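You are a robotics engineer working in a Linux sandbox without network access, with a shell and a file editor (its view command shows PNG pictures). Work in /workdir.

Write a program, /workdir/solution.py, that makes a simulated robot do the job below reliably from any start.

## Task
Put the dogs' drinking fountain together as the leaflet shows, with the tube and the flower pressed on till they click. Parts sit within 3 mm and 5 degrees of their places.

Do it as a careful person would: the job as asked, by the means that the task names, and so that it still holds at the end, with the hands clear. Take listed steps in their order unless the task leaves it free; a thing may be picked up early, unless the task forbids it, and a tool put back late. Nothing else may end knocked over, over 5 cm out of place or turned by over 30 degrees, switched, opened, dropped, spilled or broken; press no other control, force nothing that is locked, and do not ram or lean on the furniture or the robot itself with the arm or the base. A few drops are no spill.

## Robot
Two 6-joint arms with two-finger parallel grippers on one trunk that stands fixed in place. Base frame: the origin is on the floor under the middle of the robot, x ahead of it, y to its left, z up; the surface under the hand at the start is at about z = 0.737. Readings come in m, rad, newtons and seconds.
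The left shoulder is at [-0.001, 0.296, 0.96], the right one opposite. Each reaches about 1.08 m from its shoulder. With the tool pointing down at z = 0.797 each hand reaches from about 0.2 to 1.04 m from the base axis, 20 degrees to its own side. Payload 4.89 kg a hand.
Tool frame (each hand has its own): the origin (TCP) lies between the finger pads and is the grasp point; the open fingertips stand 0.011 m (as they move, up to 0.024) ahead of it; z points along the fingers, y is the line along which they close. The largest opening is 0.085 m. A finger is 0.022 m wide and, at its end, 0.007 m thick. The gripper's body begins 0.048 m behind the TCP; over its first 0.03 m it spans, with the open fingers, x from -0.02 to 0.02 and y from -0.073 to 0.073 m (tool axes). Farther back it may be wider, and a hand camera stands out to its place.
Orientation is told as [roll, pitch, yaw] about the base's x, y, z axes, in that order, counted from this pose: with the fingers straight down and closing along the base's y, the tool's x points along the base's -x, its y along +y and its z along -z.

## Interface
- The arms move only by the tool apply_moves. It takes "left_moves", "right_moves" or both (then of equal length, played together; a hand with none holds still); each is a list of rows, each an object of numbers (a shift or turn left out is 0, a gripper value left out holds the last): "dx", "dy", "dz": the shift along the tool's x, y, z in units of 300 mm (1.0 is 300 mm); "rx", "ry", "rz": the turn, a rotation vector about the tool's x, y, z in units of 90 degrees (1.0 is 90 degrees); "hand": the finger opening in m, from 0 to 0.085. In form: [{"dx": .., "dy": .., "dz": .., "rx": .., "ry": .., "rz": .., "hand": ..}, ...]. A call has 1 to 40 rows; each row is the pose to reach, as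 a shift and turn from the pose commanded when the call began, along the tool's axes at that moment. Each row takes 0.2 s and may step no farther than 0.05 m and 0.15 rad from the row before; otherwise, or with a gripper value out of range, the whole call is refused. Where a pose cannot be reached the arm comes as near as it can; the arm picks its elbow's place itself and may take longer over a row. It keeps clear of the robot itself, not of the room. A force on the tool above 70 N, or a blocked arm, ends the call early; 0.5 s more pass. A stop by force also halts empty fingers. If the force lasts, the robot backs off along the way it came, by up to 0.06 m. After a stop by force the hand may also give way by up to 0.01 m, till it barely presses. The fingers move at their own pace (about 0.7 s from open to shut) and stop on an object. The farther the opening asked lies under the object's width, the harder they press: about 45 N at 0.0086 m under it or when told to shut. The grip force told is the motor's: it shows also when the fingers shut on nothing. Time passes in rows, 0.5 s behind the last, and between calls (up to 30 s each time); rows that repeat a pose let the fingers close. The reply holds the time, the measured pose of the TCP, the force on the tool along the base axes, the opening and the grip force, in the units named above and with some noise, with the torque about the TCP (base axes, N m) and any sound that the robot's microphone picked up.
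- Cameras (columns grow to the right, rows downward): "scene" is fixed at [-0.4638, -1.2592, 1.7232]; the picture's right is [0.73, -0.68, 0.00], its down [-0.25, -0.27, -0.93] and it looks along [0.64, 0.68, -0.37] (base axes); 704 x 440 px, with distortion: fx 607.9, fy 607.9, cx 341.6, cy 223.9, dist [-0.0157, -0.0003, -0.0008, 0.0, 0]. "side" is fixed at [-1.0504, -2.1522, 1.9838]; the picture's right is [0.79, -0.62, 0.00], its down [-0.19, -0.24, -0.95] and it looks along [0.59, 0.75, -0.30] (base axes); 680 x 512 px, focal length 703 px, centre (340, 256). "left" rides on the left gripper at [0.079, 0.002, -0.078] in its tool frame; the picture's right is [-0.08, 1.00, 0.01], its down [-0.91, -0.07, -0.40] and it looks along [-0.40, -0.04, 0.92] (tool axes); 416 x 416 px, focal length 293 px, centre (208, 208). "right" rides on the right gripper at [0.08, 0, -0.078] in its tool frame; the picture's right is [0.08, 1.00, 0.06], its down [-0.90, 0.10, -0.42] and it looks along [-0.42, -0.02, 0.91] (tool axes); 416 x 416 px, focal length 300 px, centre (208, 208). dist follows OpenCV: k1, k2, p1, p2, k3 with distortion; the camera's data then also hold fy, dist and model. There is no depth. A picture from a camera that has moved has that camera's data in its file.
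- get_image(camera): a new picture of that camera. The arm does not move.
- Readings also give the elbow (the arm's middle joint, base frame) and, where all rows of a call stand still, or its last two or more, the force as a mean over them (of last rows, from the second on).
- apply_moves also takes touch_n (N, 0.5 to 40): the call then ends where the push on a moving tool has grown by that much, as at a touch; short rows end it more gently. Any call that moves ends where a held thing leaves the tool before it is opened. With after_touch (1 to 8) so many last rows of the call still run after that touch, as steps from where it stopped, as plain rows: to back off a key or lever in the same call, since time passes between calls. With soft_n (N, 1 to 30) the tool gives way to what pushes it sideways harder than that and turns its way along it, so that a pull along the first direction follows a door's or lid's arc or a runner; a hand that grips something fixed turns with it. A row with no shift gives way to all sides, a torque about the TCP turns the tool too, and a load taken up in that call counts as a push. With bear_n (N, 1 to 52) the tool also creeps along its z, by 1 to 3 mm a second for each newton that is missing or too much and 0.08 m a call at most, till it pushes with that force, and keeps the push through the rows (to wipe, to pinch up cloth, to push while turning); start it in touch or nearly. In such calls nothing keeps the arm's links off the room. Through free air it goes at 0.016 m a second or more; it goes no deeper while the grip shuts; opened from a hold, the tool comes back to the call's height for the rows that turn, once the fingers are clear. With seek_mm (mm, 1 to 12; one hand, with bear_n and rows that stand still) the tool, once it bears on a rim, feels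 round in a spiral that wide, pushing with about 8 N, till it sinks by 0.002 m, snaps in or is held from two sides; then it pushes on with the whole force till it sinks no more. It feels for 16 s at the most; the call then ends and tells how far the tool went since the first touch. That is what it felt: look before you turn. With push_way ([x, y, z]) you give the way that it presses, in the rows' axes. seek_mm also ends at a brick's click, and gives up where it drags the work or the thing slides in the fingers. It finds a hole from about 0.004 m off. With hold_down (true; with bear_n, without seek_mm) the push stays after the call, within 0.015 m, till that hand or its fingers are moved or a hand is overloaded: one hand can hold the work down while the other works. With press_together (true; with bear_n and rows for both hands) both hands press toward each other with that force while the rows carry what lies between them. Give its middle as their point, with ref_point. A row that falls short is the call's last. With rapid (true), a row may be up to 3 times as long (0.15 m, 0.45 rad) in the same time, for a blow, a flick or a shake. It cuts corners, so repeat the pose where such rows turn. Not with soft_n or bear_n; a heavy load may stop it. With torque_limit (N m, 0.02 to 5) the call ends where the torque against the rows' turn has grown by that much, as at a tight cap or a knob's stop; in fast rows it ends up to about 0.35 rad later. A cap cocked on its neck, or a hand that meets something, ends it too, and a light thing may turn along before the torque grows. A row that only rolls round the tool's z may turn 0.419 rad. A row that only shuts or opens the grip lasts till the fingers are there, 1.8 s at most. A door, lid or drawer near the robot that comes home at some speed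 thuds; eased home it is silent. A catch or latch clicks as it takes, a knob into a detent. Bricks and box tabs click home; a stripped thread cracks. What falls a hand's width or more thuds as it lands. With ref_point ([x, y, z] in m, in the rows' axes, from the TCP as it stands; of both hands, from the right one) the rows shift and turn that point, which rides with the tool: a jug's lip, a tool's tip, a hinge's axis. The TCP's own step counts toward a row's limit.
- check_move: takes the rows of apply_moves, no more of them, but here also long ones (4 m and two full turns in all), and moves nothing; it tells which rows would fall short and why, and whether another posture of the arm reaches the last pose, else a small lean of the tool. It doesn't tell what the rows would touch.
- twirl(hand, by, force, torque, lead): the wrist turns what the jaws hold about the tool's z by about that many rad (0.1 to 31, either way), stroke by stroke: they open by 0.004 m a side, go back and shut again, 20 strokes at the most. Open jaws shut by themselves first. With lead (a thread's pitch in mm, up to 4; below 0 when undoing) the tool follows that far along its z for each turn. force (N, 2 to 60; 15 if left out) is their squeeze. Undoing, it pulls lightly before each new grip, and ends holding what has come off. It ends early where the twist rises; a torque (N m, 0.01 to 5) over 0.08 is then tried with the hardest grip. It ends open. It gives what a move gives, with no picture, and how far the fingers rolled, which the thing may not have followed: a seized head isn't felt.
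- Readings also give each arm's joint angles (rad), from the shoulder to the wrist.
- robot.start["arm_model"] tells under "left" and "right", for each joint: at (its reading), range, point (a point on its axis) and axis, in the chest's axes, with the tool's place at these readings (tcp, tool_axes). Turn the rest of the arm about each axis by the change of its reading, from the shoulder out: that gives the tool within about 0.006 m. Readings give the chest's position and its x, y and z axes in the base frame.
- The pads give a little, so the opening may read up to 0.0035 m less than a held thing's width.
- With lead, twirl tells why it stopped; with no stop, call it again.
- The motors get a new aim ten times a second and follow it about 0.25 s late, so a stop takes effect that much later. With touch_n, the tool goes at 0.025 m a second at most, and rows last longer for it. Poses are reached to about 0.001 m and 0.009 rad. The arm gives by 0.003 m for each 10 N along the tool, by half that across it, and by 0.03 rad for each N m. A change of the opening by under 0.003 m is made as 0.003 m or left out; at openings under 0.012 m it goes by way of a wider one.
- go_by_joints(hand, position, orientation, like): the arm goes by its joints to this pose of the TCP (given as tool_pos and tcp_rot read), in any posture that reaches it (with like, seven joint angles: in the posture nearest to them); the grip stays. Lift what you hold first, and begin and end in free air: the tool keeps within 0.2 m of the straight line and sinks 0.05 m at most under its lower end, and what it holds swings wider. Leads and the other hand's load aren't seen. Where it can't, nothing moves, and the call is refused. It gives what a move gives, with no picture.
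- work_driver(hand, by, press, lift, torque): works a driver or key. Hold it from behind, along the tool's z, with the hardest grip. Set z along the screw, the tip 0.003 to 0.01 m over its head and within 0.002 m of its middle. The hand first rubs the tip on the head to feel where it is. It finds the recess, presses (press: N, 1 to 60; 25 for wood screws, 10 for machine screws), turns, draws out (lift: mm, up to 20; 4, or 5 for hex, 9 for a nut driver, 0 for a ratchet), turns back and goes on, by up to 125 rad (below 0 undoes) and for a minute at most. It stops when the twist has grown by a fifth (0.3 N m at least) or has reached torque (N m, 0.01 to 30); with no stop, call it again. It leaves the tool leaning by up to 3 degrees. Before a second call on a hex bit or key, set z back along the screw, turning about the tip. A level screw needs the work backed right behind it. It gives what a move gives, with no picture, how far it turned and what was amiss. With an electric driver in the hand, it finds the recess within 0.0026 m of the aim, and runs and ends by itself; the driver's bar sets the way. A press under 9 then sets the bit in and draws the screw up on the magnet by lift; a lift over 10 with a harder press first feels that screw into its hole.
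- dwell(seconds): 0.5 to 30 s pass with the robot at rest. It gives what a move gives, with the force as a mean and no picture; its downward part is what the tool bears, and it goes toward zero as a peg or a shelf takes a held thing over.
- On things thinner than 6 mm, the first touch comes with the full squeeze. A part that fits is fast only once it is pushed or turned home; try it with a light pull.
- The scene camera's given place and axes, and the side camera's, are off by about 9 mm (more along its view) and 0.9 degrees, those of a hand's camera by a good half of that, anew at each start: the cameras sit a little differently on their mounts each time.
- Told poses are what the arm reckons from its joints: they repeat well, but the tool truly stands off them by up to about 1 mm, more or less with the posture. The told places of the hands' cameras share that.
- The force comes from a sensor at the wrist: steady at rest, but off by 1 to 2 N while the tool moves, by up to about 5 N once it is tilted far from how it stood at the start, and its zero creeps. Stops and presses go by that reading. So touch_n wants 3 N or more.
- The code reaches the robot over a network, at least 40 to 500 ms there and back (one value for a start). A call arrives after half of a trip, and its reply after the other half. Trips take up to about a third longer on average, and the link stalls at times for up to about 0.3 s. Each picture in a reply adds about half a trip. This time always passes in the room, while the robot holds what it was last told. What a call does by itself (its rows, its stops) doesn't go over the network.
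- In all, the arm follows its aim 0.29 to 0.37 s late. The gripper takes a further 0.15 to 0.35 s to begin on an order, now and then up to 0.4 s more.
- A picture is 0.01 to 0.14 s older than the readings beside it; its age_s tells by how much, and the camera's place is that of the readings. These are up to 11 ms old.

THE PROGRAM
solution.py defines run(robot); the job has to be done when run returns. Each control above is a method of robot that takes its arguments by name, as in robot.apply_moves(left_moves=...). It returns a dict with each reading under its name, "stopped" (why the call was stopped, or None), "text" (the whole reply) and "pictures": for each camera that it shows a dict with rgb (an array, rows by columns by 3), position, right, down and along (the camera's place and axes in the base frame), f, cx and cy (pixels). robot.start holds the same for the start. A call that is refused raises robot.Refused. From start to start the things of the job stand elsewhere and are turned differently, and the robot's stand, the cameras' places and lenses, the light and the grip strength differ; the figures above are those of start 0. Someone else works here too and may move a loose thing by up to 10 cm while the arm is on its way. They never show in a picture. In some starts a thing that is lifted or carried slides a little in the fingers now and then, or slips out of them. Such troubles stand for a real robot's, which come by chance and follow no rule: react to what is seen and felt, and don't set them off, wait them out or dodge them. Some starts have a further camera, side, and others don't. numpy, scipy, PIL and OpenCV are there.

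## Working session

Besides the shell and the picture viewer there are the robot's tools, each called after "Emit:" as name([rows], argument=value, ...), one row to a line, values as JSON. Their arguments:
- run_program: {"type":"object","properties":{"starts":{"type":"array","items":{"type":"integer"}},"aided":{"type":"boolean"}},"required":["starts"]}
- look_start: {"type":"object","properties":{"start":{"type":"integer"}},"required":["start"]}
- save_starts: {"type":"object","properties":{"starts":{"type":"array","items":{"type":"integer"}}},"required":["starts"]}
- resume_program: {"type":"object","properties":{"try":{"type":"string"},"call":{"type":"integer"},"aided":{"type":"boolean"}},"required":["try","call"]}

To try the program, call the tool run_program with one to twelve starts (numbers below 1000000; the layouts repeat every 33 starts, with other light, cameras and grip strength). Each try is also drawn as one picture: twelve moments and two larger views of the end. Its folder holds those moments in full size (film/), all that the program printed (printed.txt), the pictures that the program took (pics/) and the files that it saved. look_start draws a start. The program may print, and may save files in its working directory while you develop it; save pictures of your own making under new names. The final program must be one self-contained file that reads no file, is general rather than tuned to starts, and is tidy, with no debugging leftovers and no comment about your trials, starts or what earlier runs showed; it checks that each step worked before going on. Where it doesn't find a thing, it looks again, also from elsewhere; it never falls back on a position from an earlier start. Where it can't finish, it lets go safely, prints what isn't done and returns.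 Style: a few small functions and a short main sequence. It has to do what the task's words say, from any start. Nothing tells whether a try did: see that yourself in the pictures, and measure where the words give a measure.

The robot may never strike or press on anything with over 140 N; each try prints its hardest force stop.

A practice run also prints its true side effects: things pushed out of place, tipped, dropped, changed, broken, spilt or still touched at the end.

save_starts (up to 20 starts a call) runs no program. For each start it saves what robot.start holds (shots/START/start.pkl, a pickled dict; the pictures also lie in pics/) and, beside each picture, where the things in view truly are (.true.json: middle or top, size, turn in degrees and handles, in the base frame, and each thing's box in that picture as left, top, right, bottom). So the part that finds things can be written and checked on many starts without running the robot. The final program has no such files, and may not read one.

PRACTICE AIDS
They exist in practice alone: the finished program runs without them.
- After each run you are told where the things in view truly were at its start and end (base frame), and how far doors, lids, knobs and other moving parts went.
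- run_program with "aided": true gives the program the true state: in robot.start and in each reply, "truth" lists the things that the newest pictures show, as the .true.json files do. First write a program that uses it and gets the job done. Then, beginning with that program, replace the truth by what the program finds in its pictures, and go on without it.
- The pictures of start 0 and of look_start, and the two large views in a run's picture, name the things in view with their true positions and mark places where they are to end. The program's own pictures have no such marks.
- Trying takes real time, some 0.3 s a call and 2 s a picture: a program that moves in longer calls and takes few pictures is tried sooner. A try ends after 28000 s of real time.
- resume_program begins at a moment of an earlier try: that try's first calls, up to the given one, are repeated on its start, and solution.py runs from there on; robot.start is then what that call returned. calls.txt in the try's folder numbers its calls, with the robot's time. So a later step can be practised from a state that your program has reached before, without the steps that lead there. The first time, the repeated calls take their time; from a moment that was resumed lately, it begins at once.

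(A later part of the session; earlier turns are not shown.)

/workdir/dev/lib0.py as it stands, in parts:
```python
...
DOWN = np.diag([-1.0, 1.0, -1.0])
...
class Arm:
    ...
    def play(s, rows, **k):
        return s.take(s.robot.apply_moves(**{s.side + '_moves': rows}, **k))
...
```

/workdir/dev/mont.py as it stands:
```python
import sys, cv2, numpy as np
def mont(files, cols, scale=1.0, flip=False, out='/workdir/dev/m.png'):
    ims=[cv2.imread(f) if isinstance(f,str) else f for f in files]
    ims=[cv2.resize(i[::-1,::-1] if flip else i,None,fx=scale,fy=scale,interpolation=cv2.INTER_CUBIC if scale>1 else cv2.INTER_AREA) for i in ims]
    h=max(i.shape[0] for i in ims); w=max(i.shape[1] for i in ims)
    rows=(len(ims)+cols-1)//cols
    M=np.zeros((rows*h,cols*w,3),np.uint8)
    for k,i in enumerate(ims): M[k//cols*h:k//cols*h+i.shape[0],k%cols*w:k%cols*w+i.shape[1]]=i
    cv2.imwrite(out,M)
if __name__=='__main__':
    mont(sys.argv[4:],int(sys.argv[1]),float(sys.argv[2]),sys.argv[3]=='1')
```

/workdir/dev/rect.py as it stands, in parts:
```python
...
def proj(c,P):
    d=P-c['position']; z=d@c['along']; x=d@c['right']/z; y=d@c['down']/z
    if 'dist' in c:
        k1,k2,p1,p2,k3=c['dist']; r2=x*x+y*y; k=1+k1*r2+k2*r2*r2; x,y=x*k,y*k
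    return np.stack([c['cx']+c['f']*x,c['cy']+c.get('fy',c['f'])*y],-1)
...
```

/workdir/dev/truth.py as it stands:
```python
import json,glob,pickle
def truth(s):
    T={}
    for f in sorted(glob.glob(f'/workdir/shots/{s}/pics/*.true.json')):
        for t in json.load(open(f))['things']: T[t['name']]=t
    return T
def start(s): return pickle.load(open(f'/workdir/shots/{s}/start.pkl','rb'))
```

Emit:
run_program(starts=[15])

```text
start 15: the program ran to its end; ended at 53 s after 41 calls; force stops 0; side effects: none; picture: runs/006_start15/film.png
truly, at the start (base frame, m): fountain basin middle [0.725, -0.056, 0.785], turned 84.0 degrees; fountain pump middle [0.689, 0.187, 0.775], turned 47.0 degrees; foam sleeve middle [0.721, 0.305, 0.765], turned -5.0 degrees; filter holder middle [0.853, -0.236, 0.767], turned 50.0 degrees; carbon cartridge middle [0.672, -0.391, 0.754], turned -111.0 degrees; drinking dish middle [0.818, 0.175, 0.769], turned -144.0 degrees; riser tube middle [0.941, -0.338, 0.794], turned 62.0 degrees; flower spout middle [0.527, -0.257, 0.759], turned -70.0 degrees; pump parts board middle [0.781, 0.196, 0.751], turned -106.0 degrees
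truly, at the end (base frame, m): fountain basin middle [0.725, -0.056, 0.785], turned 84.0 degrees; fountain pump middle [0.689, 0.187, 0.775], turned 47.0 degrees; foam sleeve middle [0.721, 0.305, 0.765], turned -5.0 degrees; filter holder middle [0.853, -0.236, 0.767], turned 50.0 degrees; carbon cartridge middle [0.672, -0.391, 0.754], turned -111.0 degrees; drinking dish middle [0.818, 0.175, 0.769], turned -144.0 degrees; riser tube middle [0.941, -0.338, 0.794], turned 62.0 degrees; flower spout middle [0.527, -0.257, 0.759], turned -70.0 degrees; spout parts board middle [0.84, -0.266, 0.754], turned -68.0 degrees; pump parts board middle [0.781, 0.196, 0.751], turned -106.0 degrees; fountain leaflet middle [1.085, 0.009, 0.878], turned -90.0 degrees
. -2.] [0.269, 0.625, 0.0, 1.264, 1.89, 1.571, 0.271]
z 27.9 [0.1 0.4 0. ] [-0. -2. -2.] [0.269, 0.627, 0.0, 1.265, 1.894, 1.571, 0.271]
Z 29.0 [0.  0.6 0.4] [ 0.  0. -2.] [0.269, 0.635, 0.0, 1.279, 1.915, 1.571, 0.271]
Z 30.0 [0.3 0.6 0.4] [-0. -2. -2.] [0.269, 0.644, 0.0, 1.292, 1.936, 1.571, 0.271]
Z 31.1 [-0.1  0.5  0. ] [ 0.  0. -2.] [0.269, 0.653, 0.0, 1.304, 1.958, 1.571, 0.271]
Z 32.1 [0.1 0.5 0.1] [ 0.  0. -2.] [0.269, 0.661, 0.0, 1.316, 1.977, 1.571, 0.271]
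up 33.3 [0.  0.5 0.5] [-0. -2. -2.] [0.269, 0.616, 0.0, 1.25, 1.868, 1.571, 0.271]
dn 34.4 [-0.3  0.7 -0.2] [ 0.  0. -2.] [0.269, 0.634, 0.0, 1.278, 1.911, 1.571, 0.271]
up 35.4 [-0.2  0.4 -0.2] [-0. -2. -2.] [0.269, 0.618, 0.0, 1.25, 1.869, 1.571, 0.271]
dn 36.5 [-0.3  0.6  0.4] [ 0.  0. -2.] [0.269, 0.634, 0.0, 1.276, 1.909, 1.571, 0.271]
up 37.5 [0.2 0.4 0.7] [-0. -2. -2.] [0.269, 0.618, 0.0, 1.248, 1.868, 1.571, 0.271]
dn 38.5 [0.2 0.7 0.3] [ 0.  0. -2.] [0.269, 0.634, 0.0, 1.276, 1.909, 1.571, 0.271]
uph 40.8 [-0.1  0.6  0.5] [ 0.  0. -2.] [0.269, 0.618, 0.0, 1.25, 1.868, 1.571, 0.271]
dnh 43.0 [-0.2  0.7  0.4] [ 0.  0. -2.] [0.269, 0.634, 0.0, 1.276, 1.911, 1.571, 0.271]
uph 45.2 [0.  0.7 0.3] [ 0.  0. -2.] [0.269, 0.618, 0.0, 1.248, 1.868, 1.571, 0.271]
dnh 47.4 [-0.1  0.4  0.4] [ 0.  0. -2.] [0.269, 0.634, 0.0, 1.276, 1.911, 1.571, 0.271]
uph 49.7 [-0.1  0.6 -0.1] [ 0.  0. -2.] [0.269, 0.618, 0.0, 1.248, 1.868, 1.571, 0.271]
dnh 51.9 [0.  0.6 0.4] [ 0.  0. -2.] [0.269, 0.634, 0.0, 1.276, 1.911, 1.571, 0.271]
{'stopped': None, 'text': 'right hand would fall short: row 1 (row 1: joint 3 at its end (1 is at the shoulder); short by 0.119 m and 0.0 rad; no clear posture reaches the last pose from here)', 'right hand would fall short': 'row 1 (row 1: joint 3 at its end (1 is at the shoulder); short by 0.119 m and 0.0 rad; no clear posture reaches the last pose from here)', 'pictures': {}}
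{'stopped': None, 'text': 'every row is in reach', 'every row is in reach': '', 'pictures': {}}
{'stopped': None, 'text': 'right hand would fall short: row 1 (row 1: the arm would meet the other arm; short by 0.053 m and 0.0 rad; no clear posture reaches the last pose from here; it does with the tool turned by [0.192, 0.192, 0.0] rad about the base axes)', 'right hand would fall short': 'row 1 (row 1: the arm would meet the other arm; short by 0.053 m and 0.0 rad; no clear posture reaches the last pose from here; it does with the tool turned by [0.192, 0.192, 0.0] rad about the base axes)', 'pictures': {}}
```

```bash
cd /workdir; head -22 runs/006_start15/printed.txt
```

```text
 3.4 [-0.3 -0.6  0.6] [-0. -2. -2.] [0.267, 0.616, 0.0, 1.251, 1.868, 1.571, 0.269]
dwell 5.2 [-0.3 -0.7  0.5] [ 0.  0. -2.] [0.267, 0.616, 0.0, 1.251, 1.868, 1.571, 0.269]
dwell 6.9 [-0.3 -0.7  0.6] [-0. -2. -2.] [0.267, 0.616, 0.0, 1.251, 1.868, 1.571, 0.269]
dwell 8.6 [-0.3 -0.7  0.6] [ 0.  0. -2.] [0.267, 0.616, 0.0, 1.251, 1.868, 1.571, 0.269]
x 10.5 [-0.3  0.6  0.4] [-0. -2. -2.] [0.269, 0.618, 0.0, 1.248, 1.868, 1.571, 0.271]
x 11.5 [-0.6  0.6  0.4] [ 0.  0. -2.] [0.269, 0.618, 0.0, 1.248, 1.868, 1.571, 0.271]
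x 12.5 [0.4 0.4 0.4] [ 0.  0. -2.] [0.267, 0.621, 0.0, 1.243, 1.864, 1.571, 0.269]
x 13.5 [0.1 0.4 0.5] [ 0.  0. -2.] [0.269, 0.62, 0.0, 1.244, 1.866, 1.571, 0.269]
x 14.6 [-0.2  0.4  0.5] [ 0.  0. -2.] [0.267, 0.62, 0.0, 1.244, 1.866, 1.571, 0.269]
x 15.6 [-0.5  0.5  0.5] [ 0.  0. -2.] [0.269, 0.62, 0.0, 1.244, 1.866, 1.571, 0.269]
y 16.6 [-0.5  0.1  0.5] [ 0.  0. -2.] [0.267, 0.62, 0.0, 1.244, 1.866, 1.571, 0.269]
y 17.7 [0.5 0.4 0.4] [ 0.  0. -2.] [0.269, 0.623, 0.0, 1.239, 1.864, 1.571, 0.271]
y 18.7 [0.5 0.  0.5] [-0. -2. -2.] [0.269, 0.623, 0.0, 1.239, 1.864, 1.571, 0.271]
y 19.7 [-0.2  0.4  0.4] [-0. -2. -2.] [0.271, 0.623, 0.0, 1.241, 1.864, 1.571, 0.271]
y 20.8 [-0.2  0.1  0.5] [ 0.  0. -2.] [0.271, 0.623, 0.0, 1.241, 1.864, 1.571, 0.271]
y 21.8 [-0.2 -0.2  0.5] [ 0.  0. -2.] [0.271, 0.623, 0.0, 1.241, 1.864, 1.571, 0.271]
z 22.8 [-0.1  0.7  0.3] [-0. -2. -2.] [0.269, 0.62, 0.0, 1.251, 1.873, 1.571, 0.271]
z 23.8 [-0.2  0.8  0.3] [ 0.  0. -2.] [0.269, 0.621, 0.0, 1.255, 1.876, 1.571, 0.271]
z 24.9 [-0.1  0.6  0.2] [ 0.  0. -2.] [0.269, 0.623, 0.0, 1.257, 1.88, 1.571, 0.271]
z 25.9 [-0.2  0.5  0.3] [ 0.  0. -2.] [0.269, 0.623, 0.0, 1.26, 1.885, 1.571, 0.271]
z 26.9 [-0.1  0.5  0. ] [ 0.  0. -2.] [0.269, 0.625, 0.0, 1.264, 1.89, 1.571, 0.271]
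z 27.9 [0.1 0.4 0. ] [-0. -2. -2.] [0.269, 0.627, 0.0, 1.265, 1.894, 1.571, 0.271]
```

```bash
cd /workdir/dev; cat >> lib0.py <<'E'
known = ('t:', 'left_', 'right_', 'chest', 'left joints', 'right joints')
def say(A, tag, ref=0):
    r = A.r
    print('  ', tag, np.round((A.p - ref) * 1000, 1).tolist(), r[A.side + '_tcp_rot'], 'F', A.F, 'gap', A.gap, r[A.side + '_grasp_force'], [l for l in r['text'].split('\n') if not l.startswith(known)], [k for k in r if not k.startswith(('left', 'right', 'chest', 't', 'stopped', 'pict'))])
def true(robot, side, *names):
    for t in robot.get_image(camera=side)['truth']:
        if any(n in t['name'] for n in names): print('     ', t['name'], t['centre'], t['foot_top_z'], t['size'], t['tilt'], [k for k in t if k not in ('name','centre','size','yaw','tilt','foot_top_z')])
E
cat > ex5.py <<'E'
def run(robot):
    A = Arm(robot, 'right'); p0 = A.p.copy()
    say(A, 'start', p0); true(robot, 'right', 'tube', 'pump')
    for f in (8, 14, 20, 28, 36, 45):
        A.play([{}] * 6, bear_n=f); say(A, 'bear %d' % f, p0)
    true(robot, 'right', 'tube', 'pump')
    A.play([{'dz': -.005 / .3}] * 3); say(A, 'lift', p0)
    true(robot, 'right', 'tube', 'pump')
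E
cat lib0.py ex5.py > ../solution.py
```

```text
(no output)
```

Emit:
resume_program(try="runs/005_start15", call=70, aided=true)

```text
start 15: the program ran to its end; ended at 130 s after 10 calls; force stops 0; side effects: none; picture: runs/007_start15/film.png
truly, at the start (base frame, m): fountain basin middle [0.725, -0.056, 0.785], turned 84.0 degrees; fountain pump middle [0.689, 0.187, 0.775], turned 47.0 degrees; foam sleeve middle [0.721, 0.305, 0.765], turned -5.0 degrees; filter holder middle [0.853, -0.236, 0.767], turned 50.0 degrees; carbon cartridge middle [0.672, -0.391, 0.754], turned -111.0 degrees; drinking dish middle [0.818, 0.175, 0.769], turned -144.0 degrees; riser tube middle [0.941, -0.338, 0.794], turned 62.0 degrees; flower spout middle [0.527, -0.257, 0.759], turned -70.0 degrees; pump parts board middle [0.781, 0.196, 0.751], turned -106.0 degrees
truly, at the end (base frame, m): fountain basin middle [0.727, -0.055, 0.785], turned 79.0 degrees; fountain pump middle [0.726, -0.055, 0.773], turned 45.0 degrees; foam sleeve middle [0.722, -0.056, 0.785], turned -5.0 degrees; filter holder middle [0.856, -0.238, 0.767], turned 50.0 degrees; carbon cartridge middle [0.672, -0.391, 0.754], turned -111.0 degrees; drinking dish middle [0.818, 0.175, 0.769], turned -144.0 degrees; riser tube middle [0.726, -0.055, 0.825], turned 62.0 degrees; flower spout middle [0.527, -0.257, 0.759], turned -70.0 degrees; spout parts board middle [0.84, -0.266, 0.754], turned -68.0 degrees; fountain leaflet middle [1.085, 0.009, 0.878], turned -90.0 degrees; head parts board middle [0.846, -0.504, 0.549], turned -86.0 degrees; poodle neck middle [0.878, -0.59, 0.569], turned -86.0 degrees; poodle stand middle [0.765, -0.153, 0.41], turned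 -91.0 degrees; poodle tail middle [0.953, -0.584, 0.571], turned -86.0 degrees; mane ring middle [0.761, -0.593, 0.559], turned -86.0 degrees; pump parts board middle [0.781, 0.196, 0.751], turned -106.0 degrees
   start [0.0, 0.0, 0.0] [-0.004, 0.0, -0.002] F [ 0.  -0.3  0.2] gap 0.0512 0.0 ['taken'] ['arm_model']
      fountain pump [0.726, -0.055, 0.773] [0.751, 0.795] [0.043, 0.043, 0.044] 0 []
      riser tube [0.726, -0.055, 0.825] [0.784, 0.866] [0.015, 0.015, 0.082] 0 []
   bear 8 [-0.1, 0.1, -15.2] [-0.004, 0.0, -0.002] F [-0.5 -0.2  0.2] gap 0.0512 0.1 [] []
   bear 14 [-0.5, 0.2, -41.5] [-0.004, 0.002, -0.002] F [-0.5  0.4  1. ] gap 0.0512 0.1 [] []
   bear 20 [0.1, 0.5, -68.9] [-0.004, 0.0, -0.002] F [-0.1  0.4  0.4] gap 0.0512 0.1 [] []
   bear 28 [0.1, 0.5, -103.9] [-0.004, 0.0, -0.002] F [-0.4  0.   1.3] gap 0.0512 0.1 [] []
   bear 36 [0.0, 1.2, -126.4] [0.001, -0.003, 0.001] F [-5.8  1.  25. ] gap 0.0495 6.1 [] []
   bear 45 [2.5, 1.2, -126.7] [0.003, -0.009, 0.0] F [-0.7  0.3  0.6] gap 0.0515 0.0 ['stopped in row 6 (right hand): the held thing left the tool; the commanded pose is now the measured one'] []
      fountain pump [0.726, -0.055, 0.773] [0.751, 0.795] [0.043, 0.043, 0.044] 0 []
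      riser tube [0.726, -0.055, 0.825] [0.784, 0.866] [0.015, 0.015, 0.082] 0 []
   lift [2.9, 0.8, -121.3] [0.002, -0.01, 0.0] F [-0.4 -0.1  0.5] gap 0.0512 0.1 [] []
      fountain pump [0.726, -0.055, 0.773] [0.751, 0.795] [0.043, 0.043, 0.044] 0 []
      riser tube [0.726, -0.055, 0.825] [0.784, 0.866] [0.015, 0.015, 0.082] 0 []
      pump parts board [0.781, 0.196, 0.751] [0.745, 0.757] [0.25, 0.25, 0.012] 0 []
```

Emit:
resume_program(try="runs/005_start15", call=63, aided=true)

```text
start 15: the program ran to its end; ended at 119 s after 11 calls; force stops 0; side effects: fountain riser is still touched; picture: runs/008_start15/film.png
truly, at the start (base frame, m): fountain basin middle [0.725, -0.056, 0.785], turned 84.0 degrees; fountain pump middle [0.689, 0.187, 0.775], turned 47.0 degrees; foam sleeve middle [0.721, 0.305, 0.765], turned -5.0 degrees; filter holder middle [0.853, -0.236, 0.767], turned 50.0 degrees; carbon cartridge middle [0.672, -0.391, 0.754], turned -111.0 degrees; drinking dish middle [0.818, 0.175, 0.769], turned -144.0 degrees; riser tube middle [0.941, -0.338, 0.794], turned 62.0 degrees; flower spout middle [0.527, -0.257, 0.759], turned -70.0 degrees; pump parts board middle [0.781, 0.196, 0.751], turned -106.0 degrees
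truly, at the end (base frame, m): fountain basin middle [0.727, -0.055, 0.785], turned 79.0 degrees; fountain pump middle [0.727, -0.055, 0.773], turned 45.0 degrees; foam sleeve middle [0.723, -0.056, 0.785], turned -5.0 degrees; filter holder middle [0.853, -0.236, 0.767], turned 50.0 degrees; carbon cartridge middle [0.672, -0.391, 0.754], turned -111.0 degrees; drinking dish middle [0.818, 0.175, 0.769], turned -144.0 degrees; riser tube middle [0.727, -0.055, 0.824], turned 64.0 degrees; flower spout middle [0.527, -0.257, 0.759], turned -70.0 degrees; spout parts board middle [0.84, -0.266, 0.754], turned -68.0 degrees; pump parts board middle [0.781, 0.196, 0.751], turned -106.0 degrees; fountain leaflet middle [1.085, 0.009, 0.878], turned -90.0 degrees
   start [0.0, 0.0, 0.0] [0.0, -0.004, -0.002] F [-0.6  0.6  1.3] gap 0.0147 46.5 ["stopped in row 8 (right hand): the force on the tool changed by as much as was asked; the commanded pose now lies on the row's line, as far along as the tool got"] ['arm_model']
      fountain pump [0.726, -0.055, 0.773] [0.751, 0.795] [0.043, 0.043, 0.044] 0 []
      riser tube [0.726, -0.056, 0.825] [0.784, 0.866] [0.015, 0.015, 0.082] 0 []
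      pump parts board [0.781, 0.196, 0.751] [0.745, 0.757] [0.25, 0.25, 0.012] 0 []
   bear 8 [0.2, 0.2, -0.2] [0.0, -0.004, -0.002] F [-1.9  0.   8.9] gap 0.0147 46.3 [] []
   bear 14 [0.1, -0.1, -0.2] [0.002, -0.007, -0.001] F [-1.1  0.6 14.3] gap 0.0147 46.9 [] []
   bear 20 [0.3, 0.1, -0.3] [0.002, -0.009, -0.001] F [-2.   0.3 19.9] gap 0.0147 47.0 [] []
   bear 28 [0.3, 0.2, -1.0] [0.0, -0.007, -0.001] F [-4.1 -0.6 28.1] gap 0.0147 46.9 ['heard: snap'] ['heard']
   bear 36 [0.5, 0.3, -1.0] [0.0, -0.009, -0.001] F [-6.1 -1.7 35.9] gap 0.0147 46.3 [] []
   bear 45 [1.4, 0.2, -14.5] [0.0, -0.014, -0.002] F [-1.2 -1.2 34. ] gap 0.0147 46.8 [] []
      fountain pump [0.727, -0.055, 0.773] [0.751, 0.795] [0.043, 0.043, 0.044] 0 []
      riser tube [0.727, -0.055, 0.824] [0.783, 0.865] [0.015, 0.015, 0.082] 0 []
      pump parts board [0.781, 0.196, 0.751] [0.745, 0.757] [0.25, 0.25, 0.012] 0 []
   lift [1.4, 0.2, -14.5] [0.0, -0.014, -0.002] F [ 0.9 -0.6 24.7] gap 0.0147 47.5 [] []
      fountain pump [0.727, -0.055, 0.773] [0.751, 0.795] [0.043, 0.043, 0.044] 0 []
      riser tube [0.727, -0.055, 0.824] [0.783, 0.865] [0.015, 0.015, 0.082] 0 []
      pump parts board [0.781, 0.196, 0.751] [0.745, 0.757] [0.25, 0.25, 0.012] 0 []
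```

```bash
cd /workdir/dev; cat > room.py <<'E'
from truth import *
import numpy as np, cv2
from rect import proj
from mont import mont
np.set_printoptions(precision=3,suppress=True)
d=start(0)['pictures']
def ray(c,u,v): return c['along']+(u-c['cx'])/c['f']*c['right']+(v-c['cy'])/c['f']*c['down']
def hit(c,uv,p,n):
    r=ray(c,*uv); return c['position']+r*((p-c['position'])@n)/(r@n)
Z=np.array([0,0,1.])
fl,fr,br=[hit(d['side'],q,Z*.737,Z) for q in ((265,325),(395,453),(587,398))]
fl2,br2=[hit(d['scene'],q,Z*.737,Z) for q in ((252,288),(694,390))]
print(fl,fr,br,fl2,br2,np.linalg.norm(fl-fr),np.linalg.norm(br-fr), hit(d['scene'],(429,292),Z*.817,Z))
v=(fl-fr)/np.linalg.norm(fl-fr); u=np.cross(v,Z); o=fl2+.02*v
loc=lambda p:np.array([(p-fl2)@u,(p-fl2)@v,p[2]-.737])
for nm,(a,b,c,e) in dict(switch=((306,97),(305,32),(314,100),(394,92)),drawers=((409,168),(412,56),(435,177),(582,148))).items():
    A=hit(d['scene'],a,o,v); print(nm,loc(A),loc(hit(d['scene'],b,o,v)),loc(hit(d['scene'],c,A,Z)),loc(hit(d['scene'],e,A,Z)))
ims=[]
for s in range(33):
    T=truth(s); dd=start(s); z=T['fountain basin']['foot_top_z'][0]; f=T['foam sleeve']['centre']
    X,Y=np.meshgrid(f[0]+np.arange(.25,-.25,-0.003),f[1]+np.arange(.45,-.15,-0.003),indexing='ij')
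    c=dd['pictures']['scene']
    uv=proj(c,np.dstack([X,Y,X*0+z])).astype(np.float32)
    im=cv2.remap(c['rgb'][:,:,::-1].copy(),uv[...,0],uv[...,1],cv2.INTER_LINEAR)
    px=lambda p:(int((f[1]+.45-p[1])/.003),int((f[0]+.25-p[0])/.003))
    S=np.array([.06,.42]); D=np.array(f[:2])-S; a=np.arctan2(D[1],D[0])+np.arcsin(.134/np.linalg.norm(D)); e=np.array([np.cos(a),np.sin(a)])
    W=S+e*(D@e-.1); cv2.line(im,px(S),px(W),(0,0,255)); cv2.circle(im,px(W),17,(0,0,255)); cv2.circle(im,px(f),3,(0,0,255))
    cv2.putText(im,str(s),(5,20),0,0.6,(0,255,255),2); ims.append(im)
mont(ims,8)
E
python3 room.py
```

```text
[0.48  0.328 0.737] [ 0.257 -0.77   0.737] [ 1.029 -0.941  0.737] [0.599 0.334 0.737] [ 1.108 -0.926  0.737] 1.120474634922887 0.7901531257894105 [ 0.905 -0.2    0.817]
switch [0.24  0.02  0.637] [0.242 0.02  0.843] [ 0.236 -0.043  0.637] [ 0.549 -0.052  0.637]
drawers [0.685 0.02  0.324] [0.677 0.02  0.744] [ 0.695 -0.124  0.324] [ 1.513 -0.128  0.324]
```

View /workdir/dev/m.png

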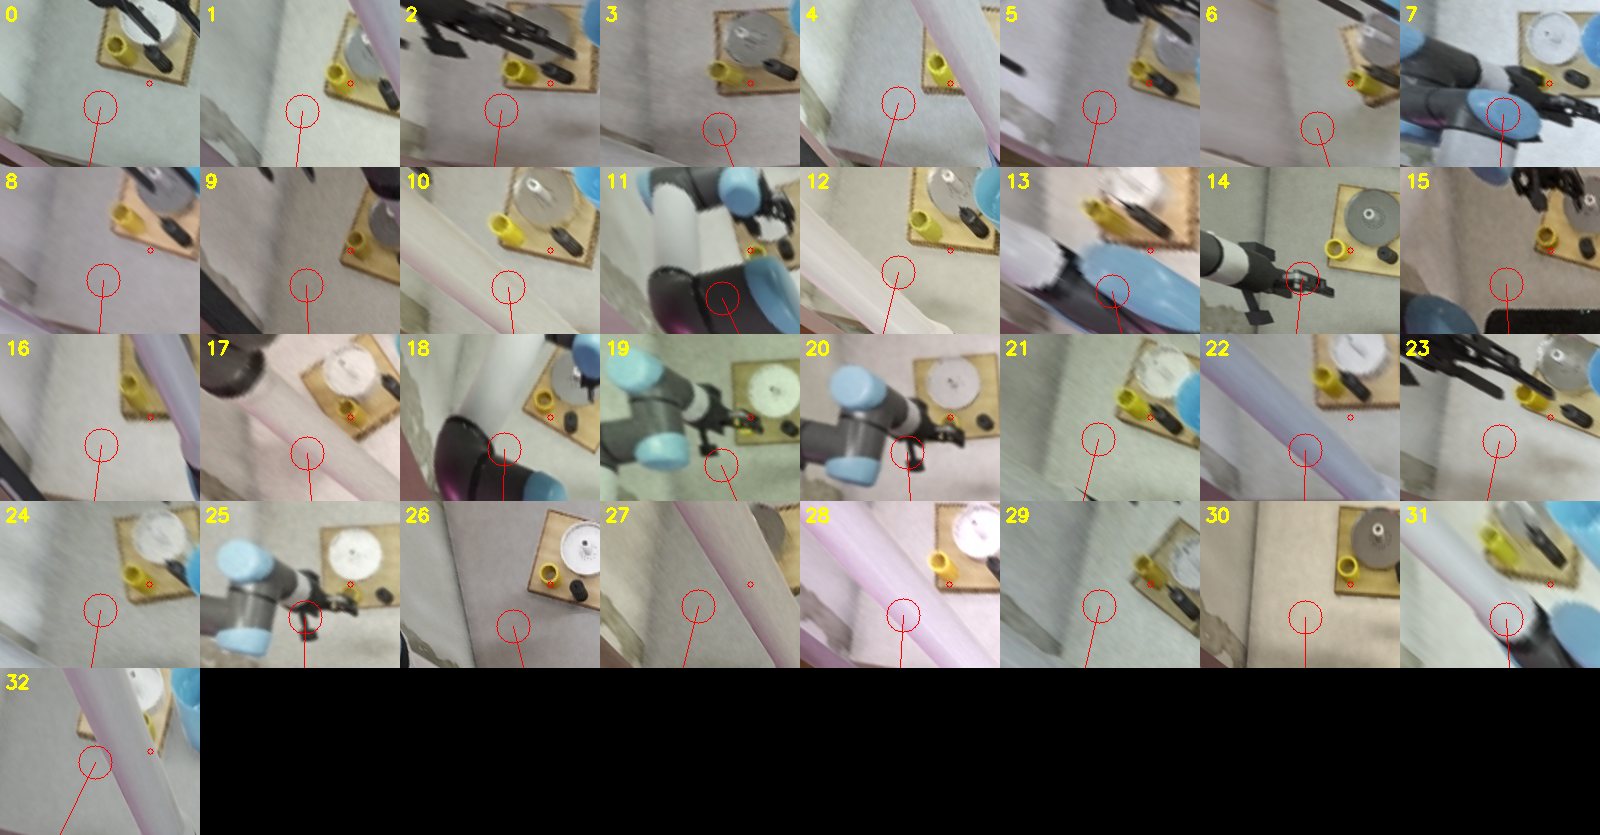

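```bash
cd /workdir; ls . dev runs; python3 -c "
import cv2, scipy, numpy; print(cv2.__version__, scipy.__version__, numpy.__version__)"; cd dev; python3 -c "
from truth import *
from mont import mont
mont([start(s)['pictures'][h]['rgb'][:,:,::-1] for s in (1,3,5,7,9,11,13,17,19,24,28,31) for h in ('left','right')],6,.66,True)
import numpy as np
from lib0 import *
for h in ('left','right'):
  X=[]
  for s in range(33):
    d=start(s); c=d['pictures'][h]; R=Rot.from_euler('xyz',d[h+'_tcp_rot']).as_matrix()@DOWN
    X.append(np.r_[R.T@(c['position']-d[h+'_tool_pos']),R.T@c['along'],R.T@c['right'],c['f'],c['cx'],c['cy'],len(c)])
  np.set_printoptions(precision=3,suppress=True,linewidth=150); print(np.min(X,0)); print(np.max(X,0))
print([start(s)['chest position'] for s in range(5)])
"
```

```text
.:
dev
pics
runs
shots
solution.py
start0

dev:
ex1.py
ex2.py
ex3.py
ex4.py
ex5.py
geo.py
lib0.py
m.png
m2.png
mont.py
rect.py
room.py
truth.py

runs:
003_start0
004_start0
005_start15
006_start15
007_start15
008_start15
4.12.0 1.16.1 2.3.5
[  0.073  -0.005  -0.082  -0.495  -0.066   0.868  -0.102   0.993  -0.096 245.5   208.    208.      9.   ]
[  0.085   0.006  -0.075  -0.356   0.063   0.934   0.101   1.      0.09  309.6   208.    208.      9.   ]
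[  0.076  -0.005  -0.081  -0.504  -0.07    0.862  -0.07    0.994  -0.069 246.    208.    208.      9.   ]
[  0.086   0.007  -0.074  -0.351   0.068   0.935   0.102   1.      0.084 307.1   208.    208.      9.   ]
[[0.0001, 0.0, 0.96], [0.0001, -0.0001, 0.96], [0.0001, -0.0001, 0.9599], [0.0001, -0.0001, 0.9599], [-0.0, 0.0001, 0.96]]
```

View /workdir/dev/m.png

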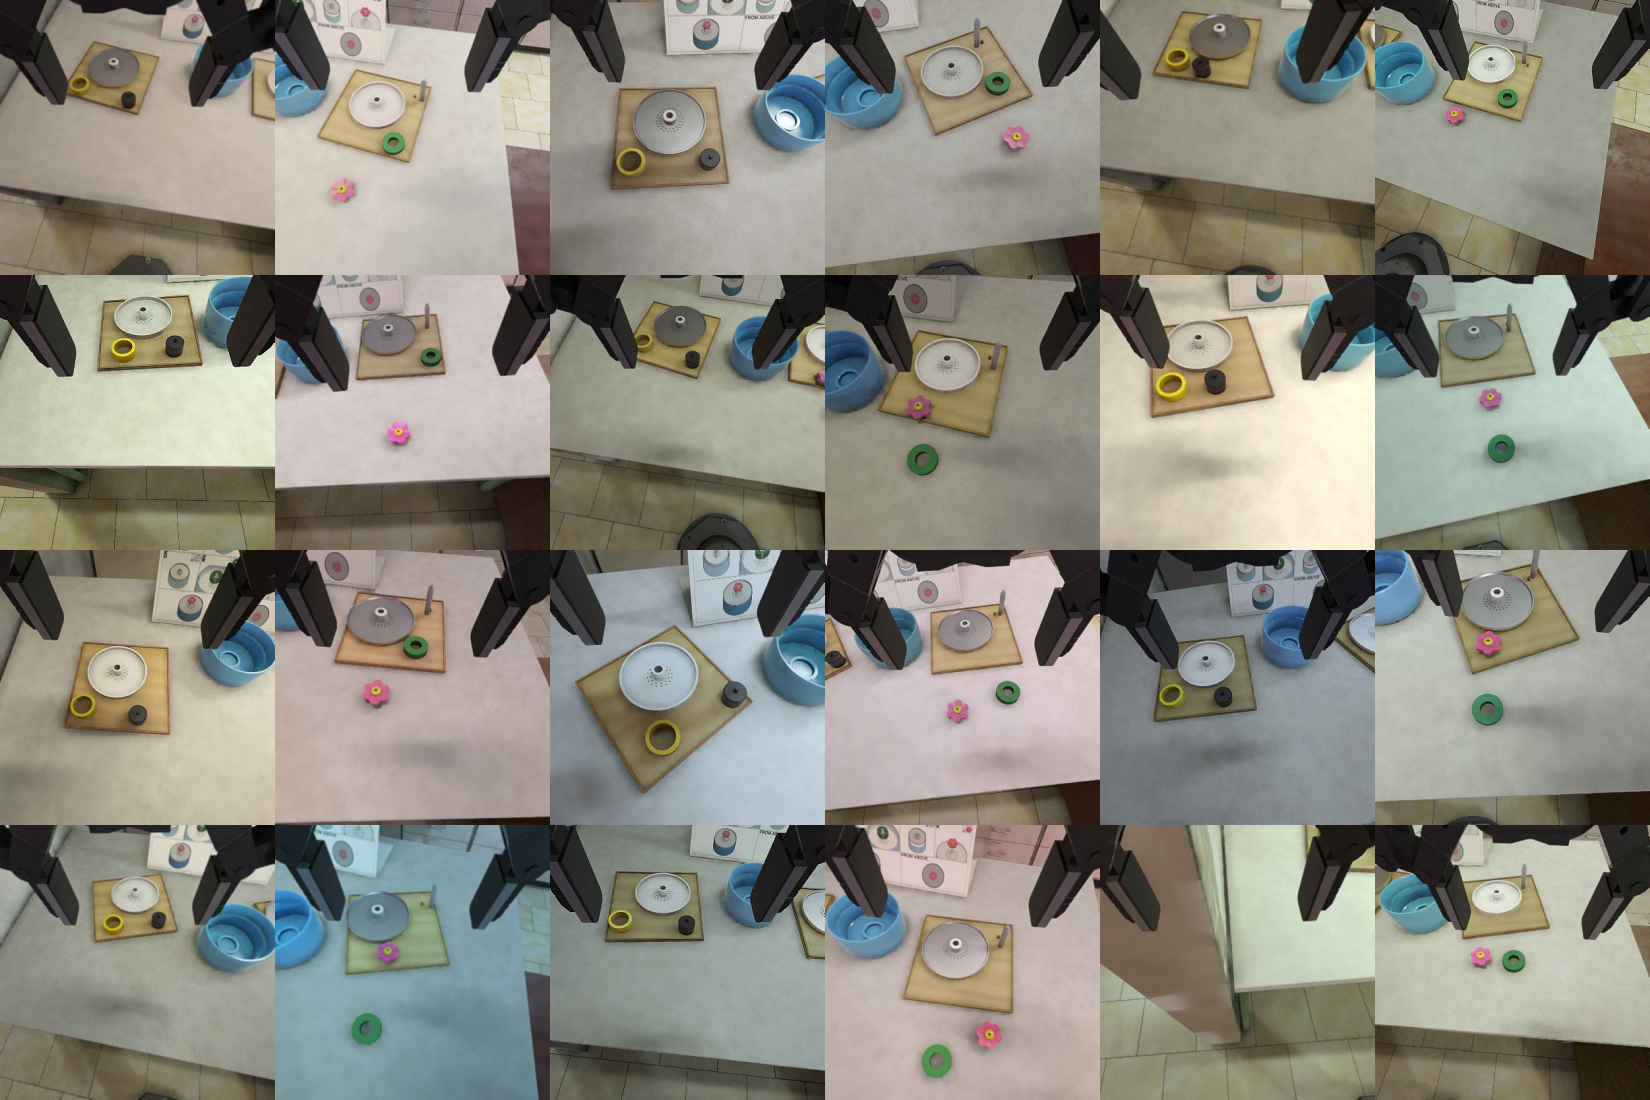

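```bash
cd /workdir/dev; python3 -c "
import pickle, numpy as np, cv2
from mont import mont
S=pickle.load(open('../runs/005_start15/shots.pkl','rb'))
g=lambda k:(255*(S[k]['rgb'][170:416,60:356,::-1]/255.)**.6).astype(np.uint8)
mont([g(k) for k in ['carbon cartridge grip','carbon cartridge lift','flower spout grip','riser tube entry','fountain pump entry','foam sleeve grip']],3,1.7,True)
"
```

```text
(no output)
```

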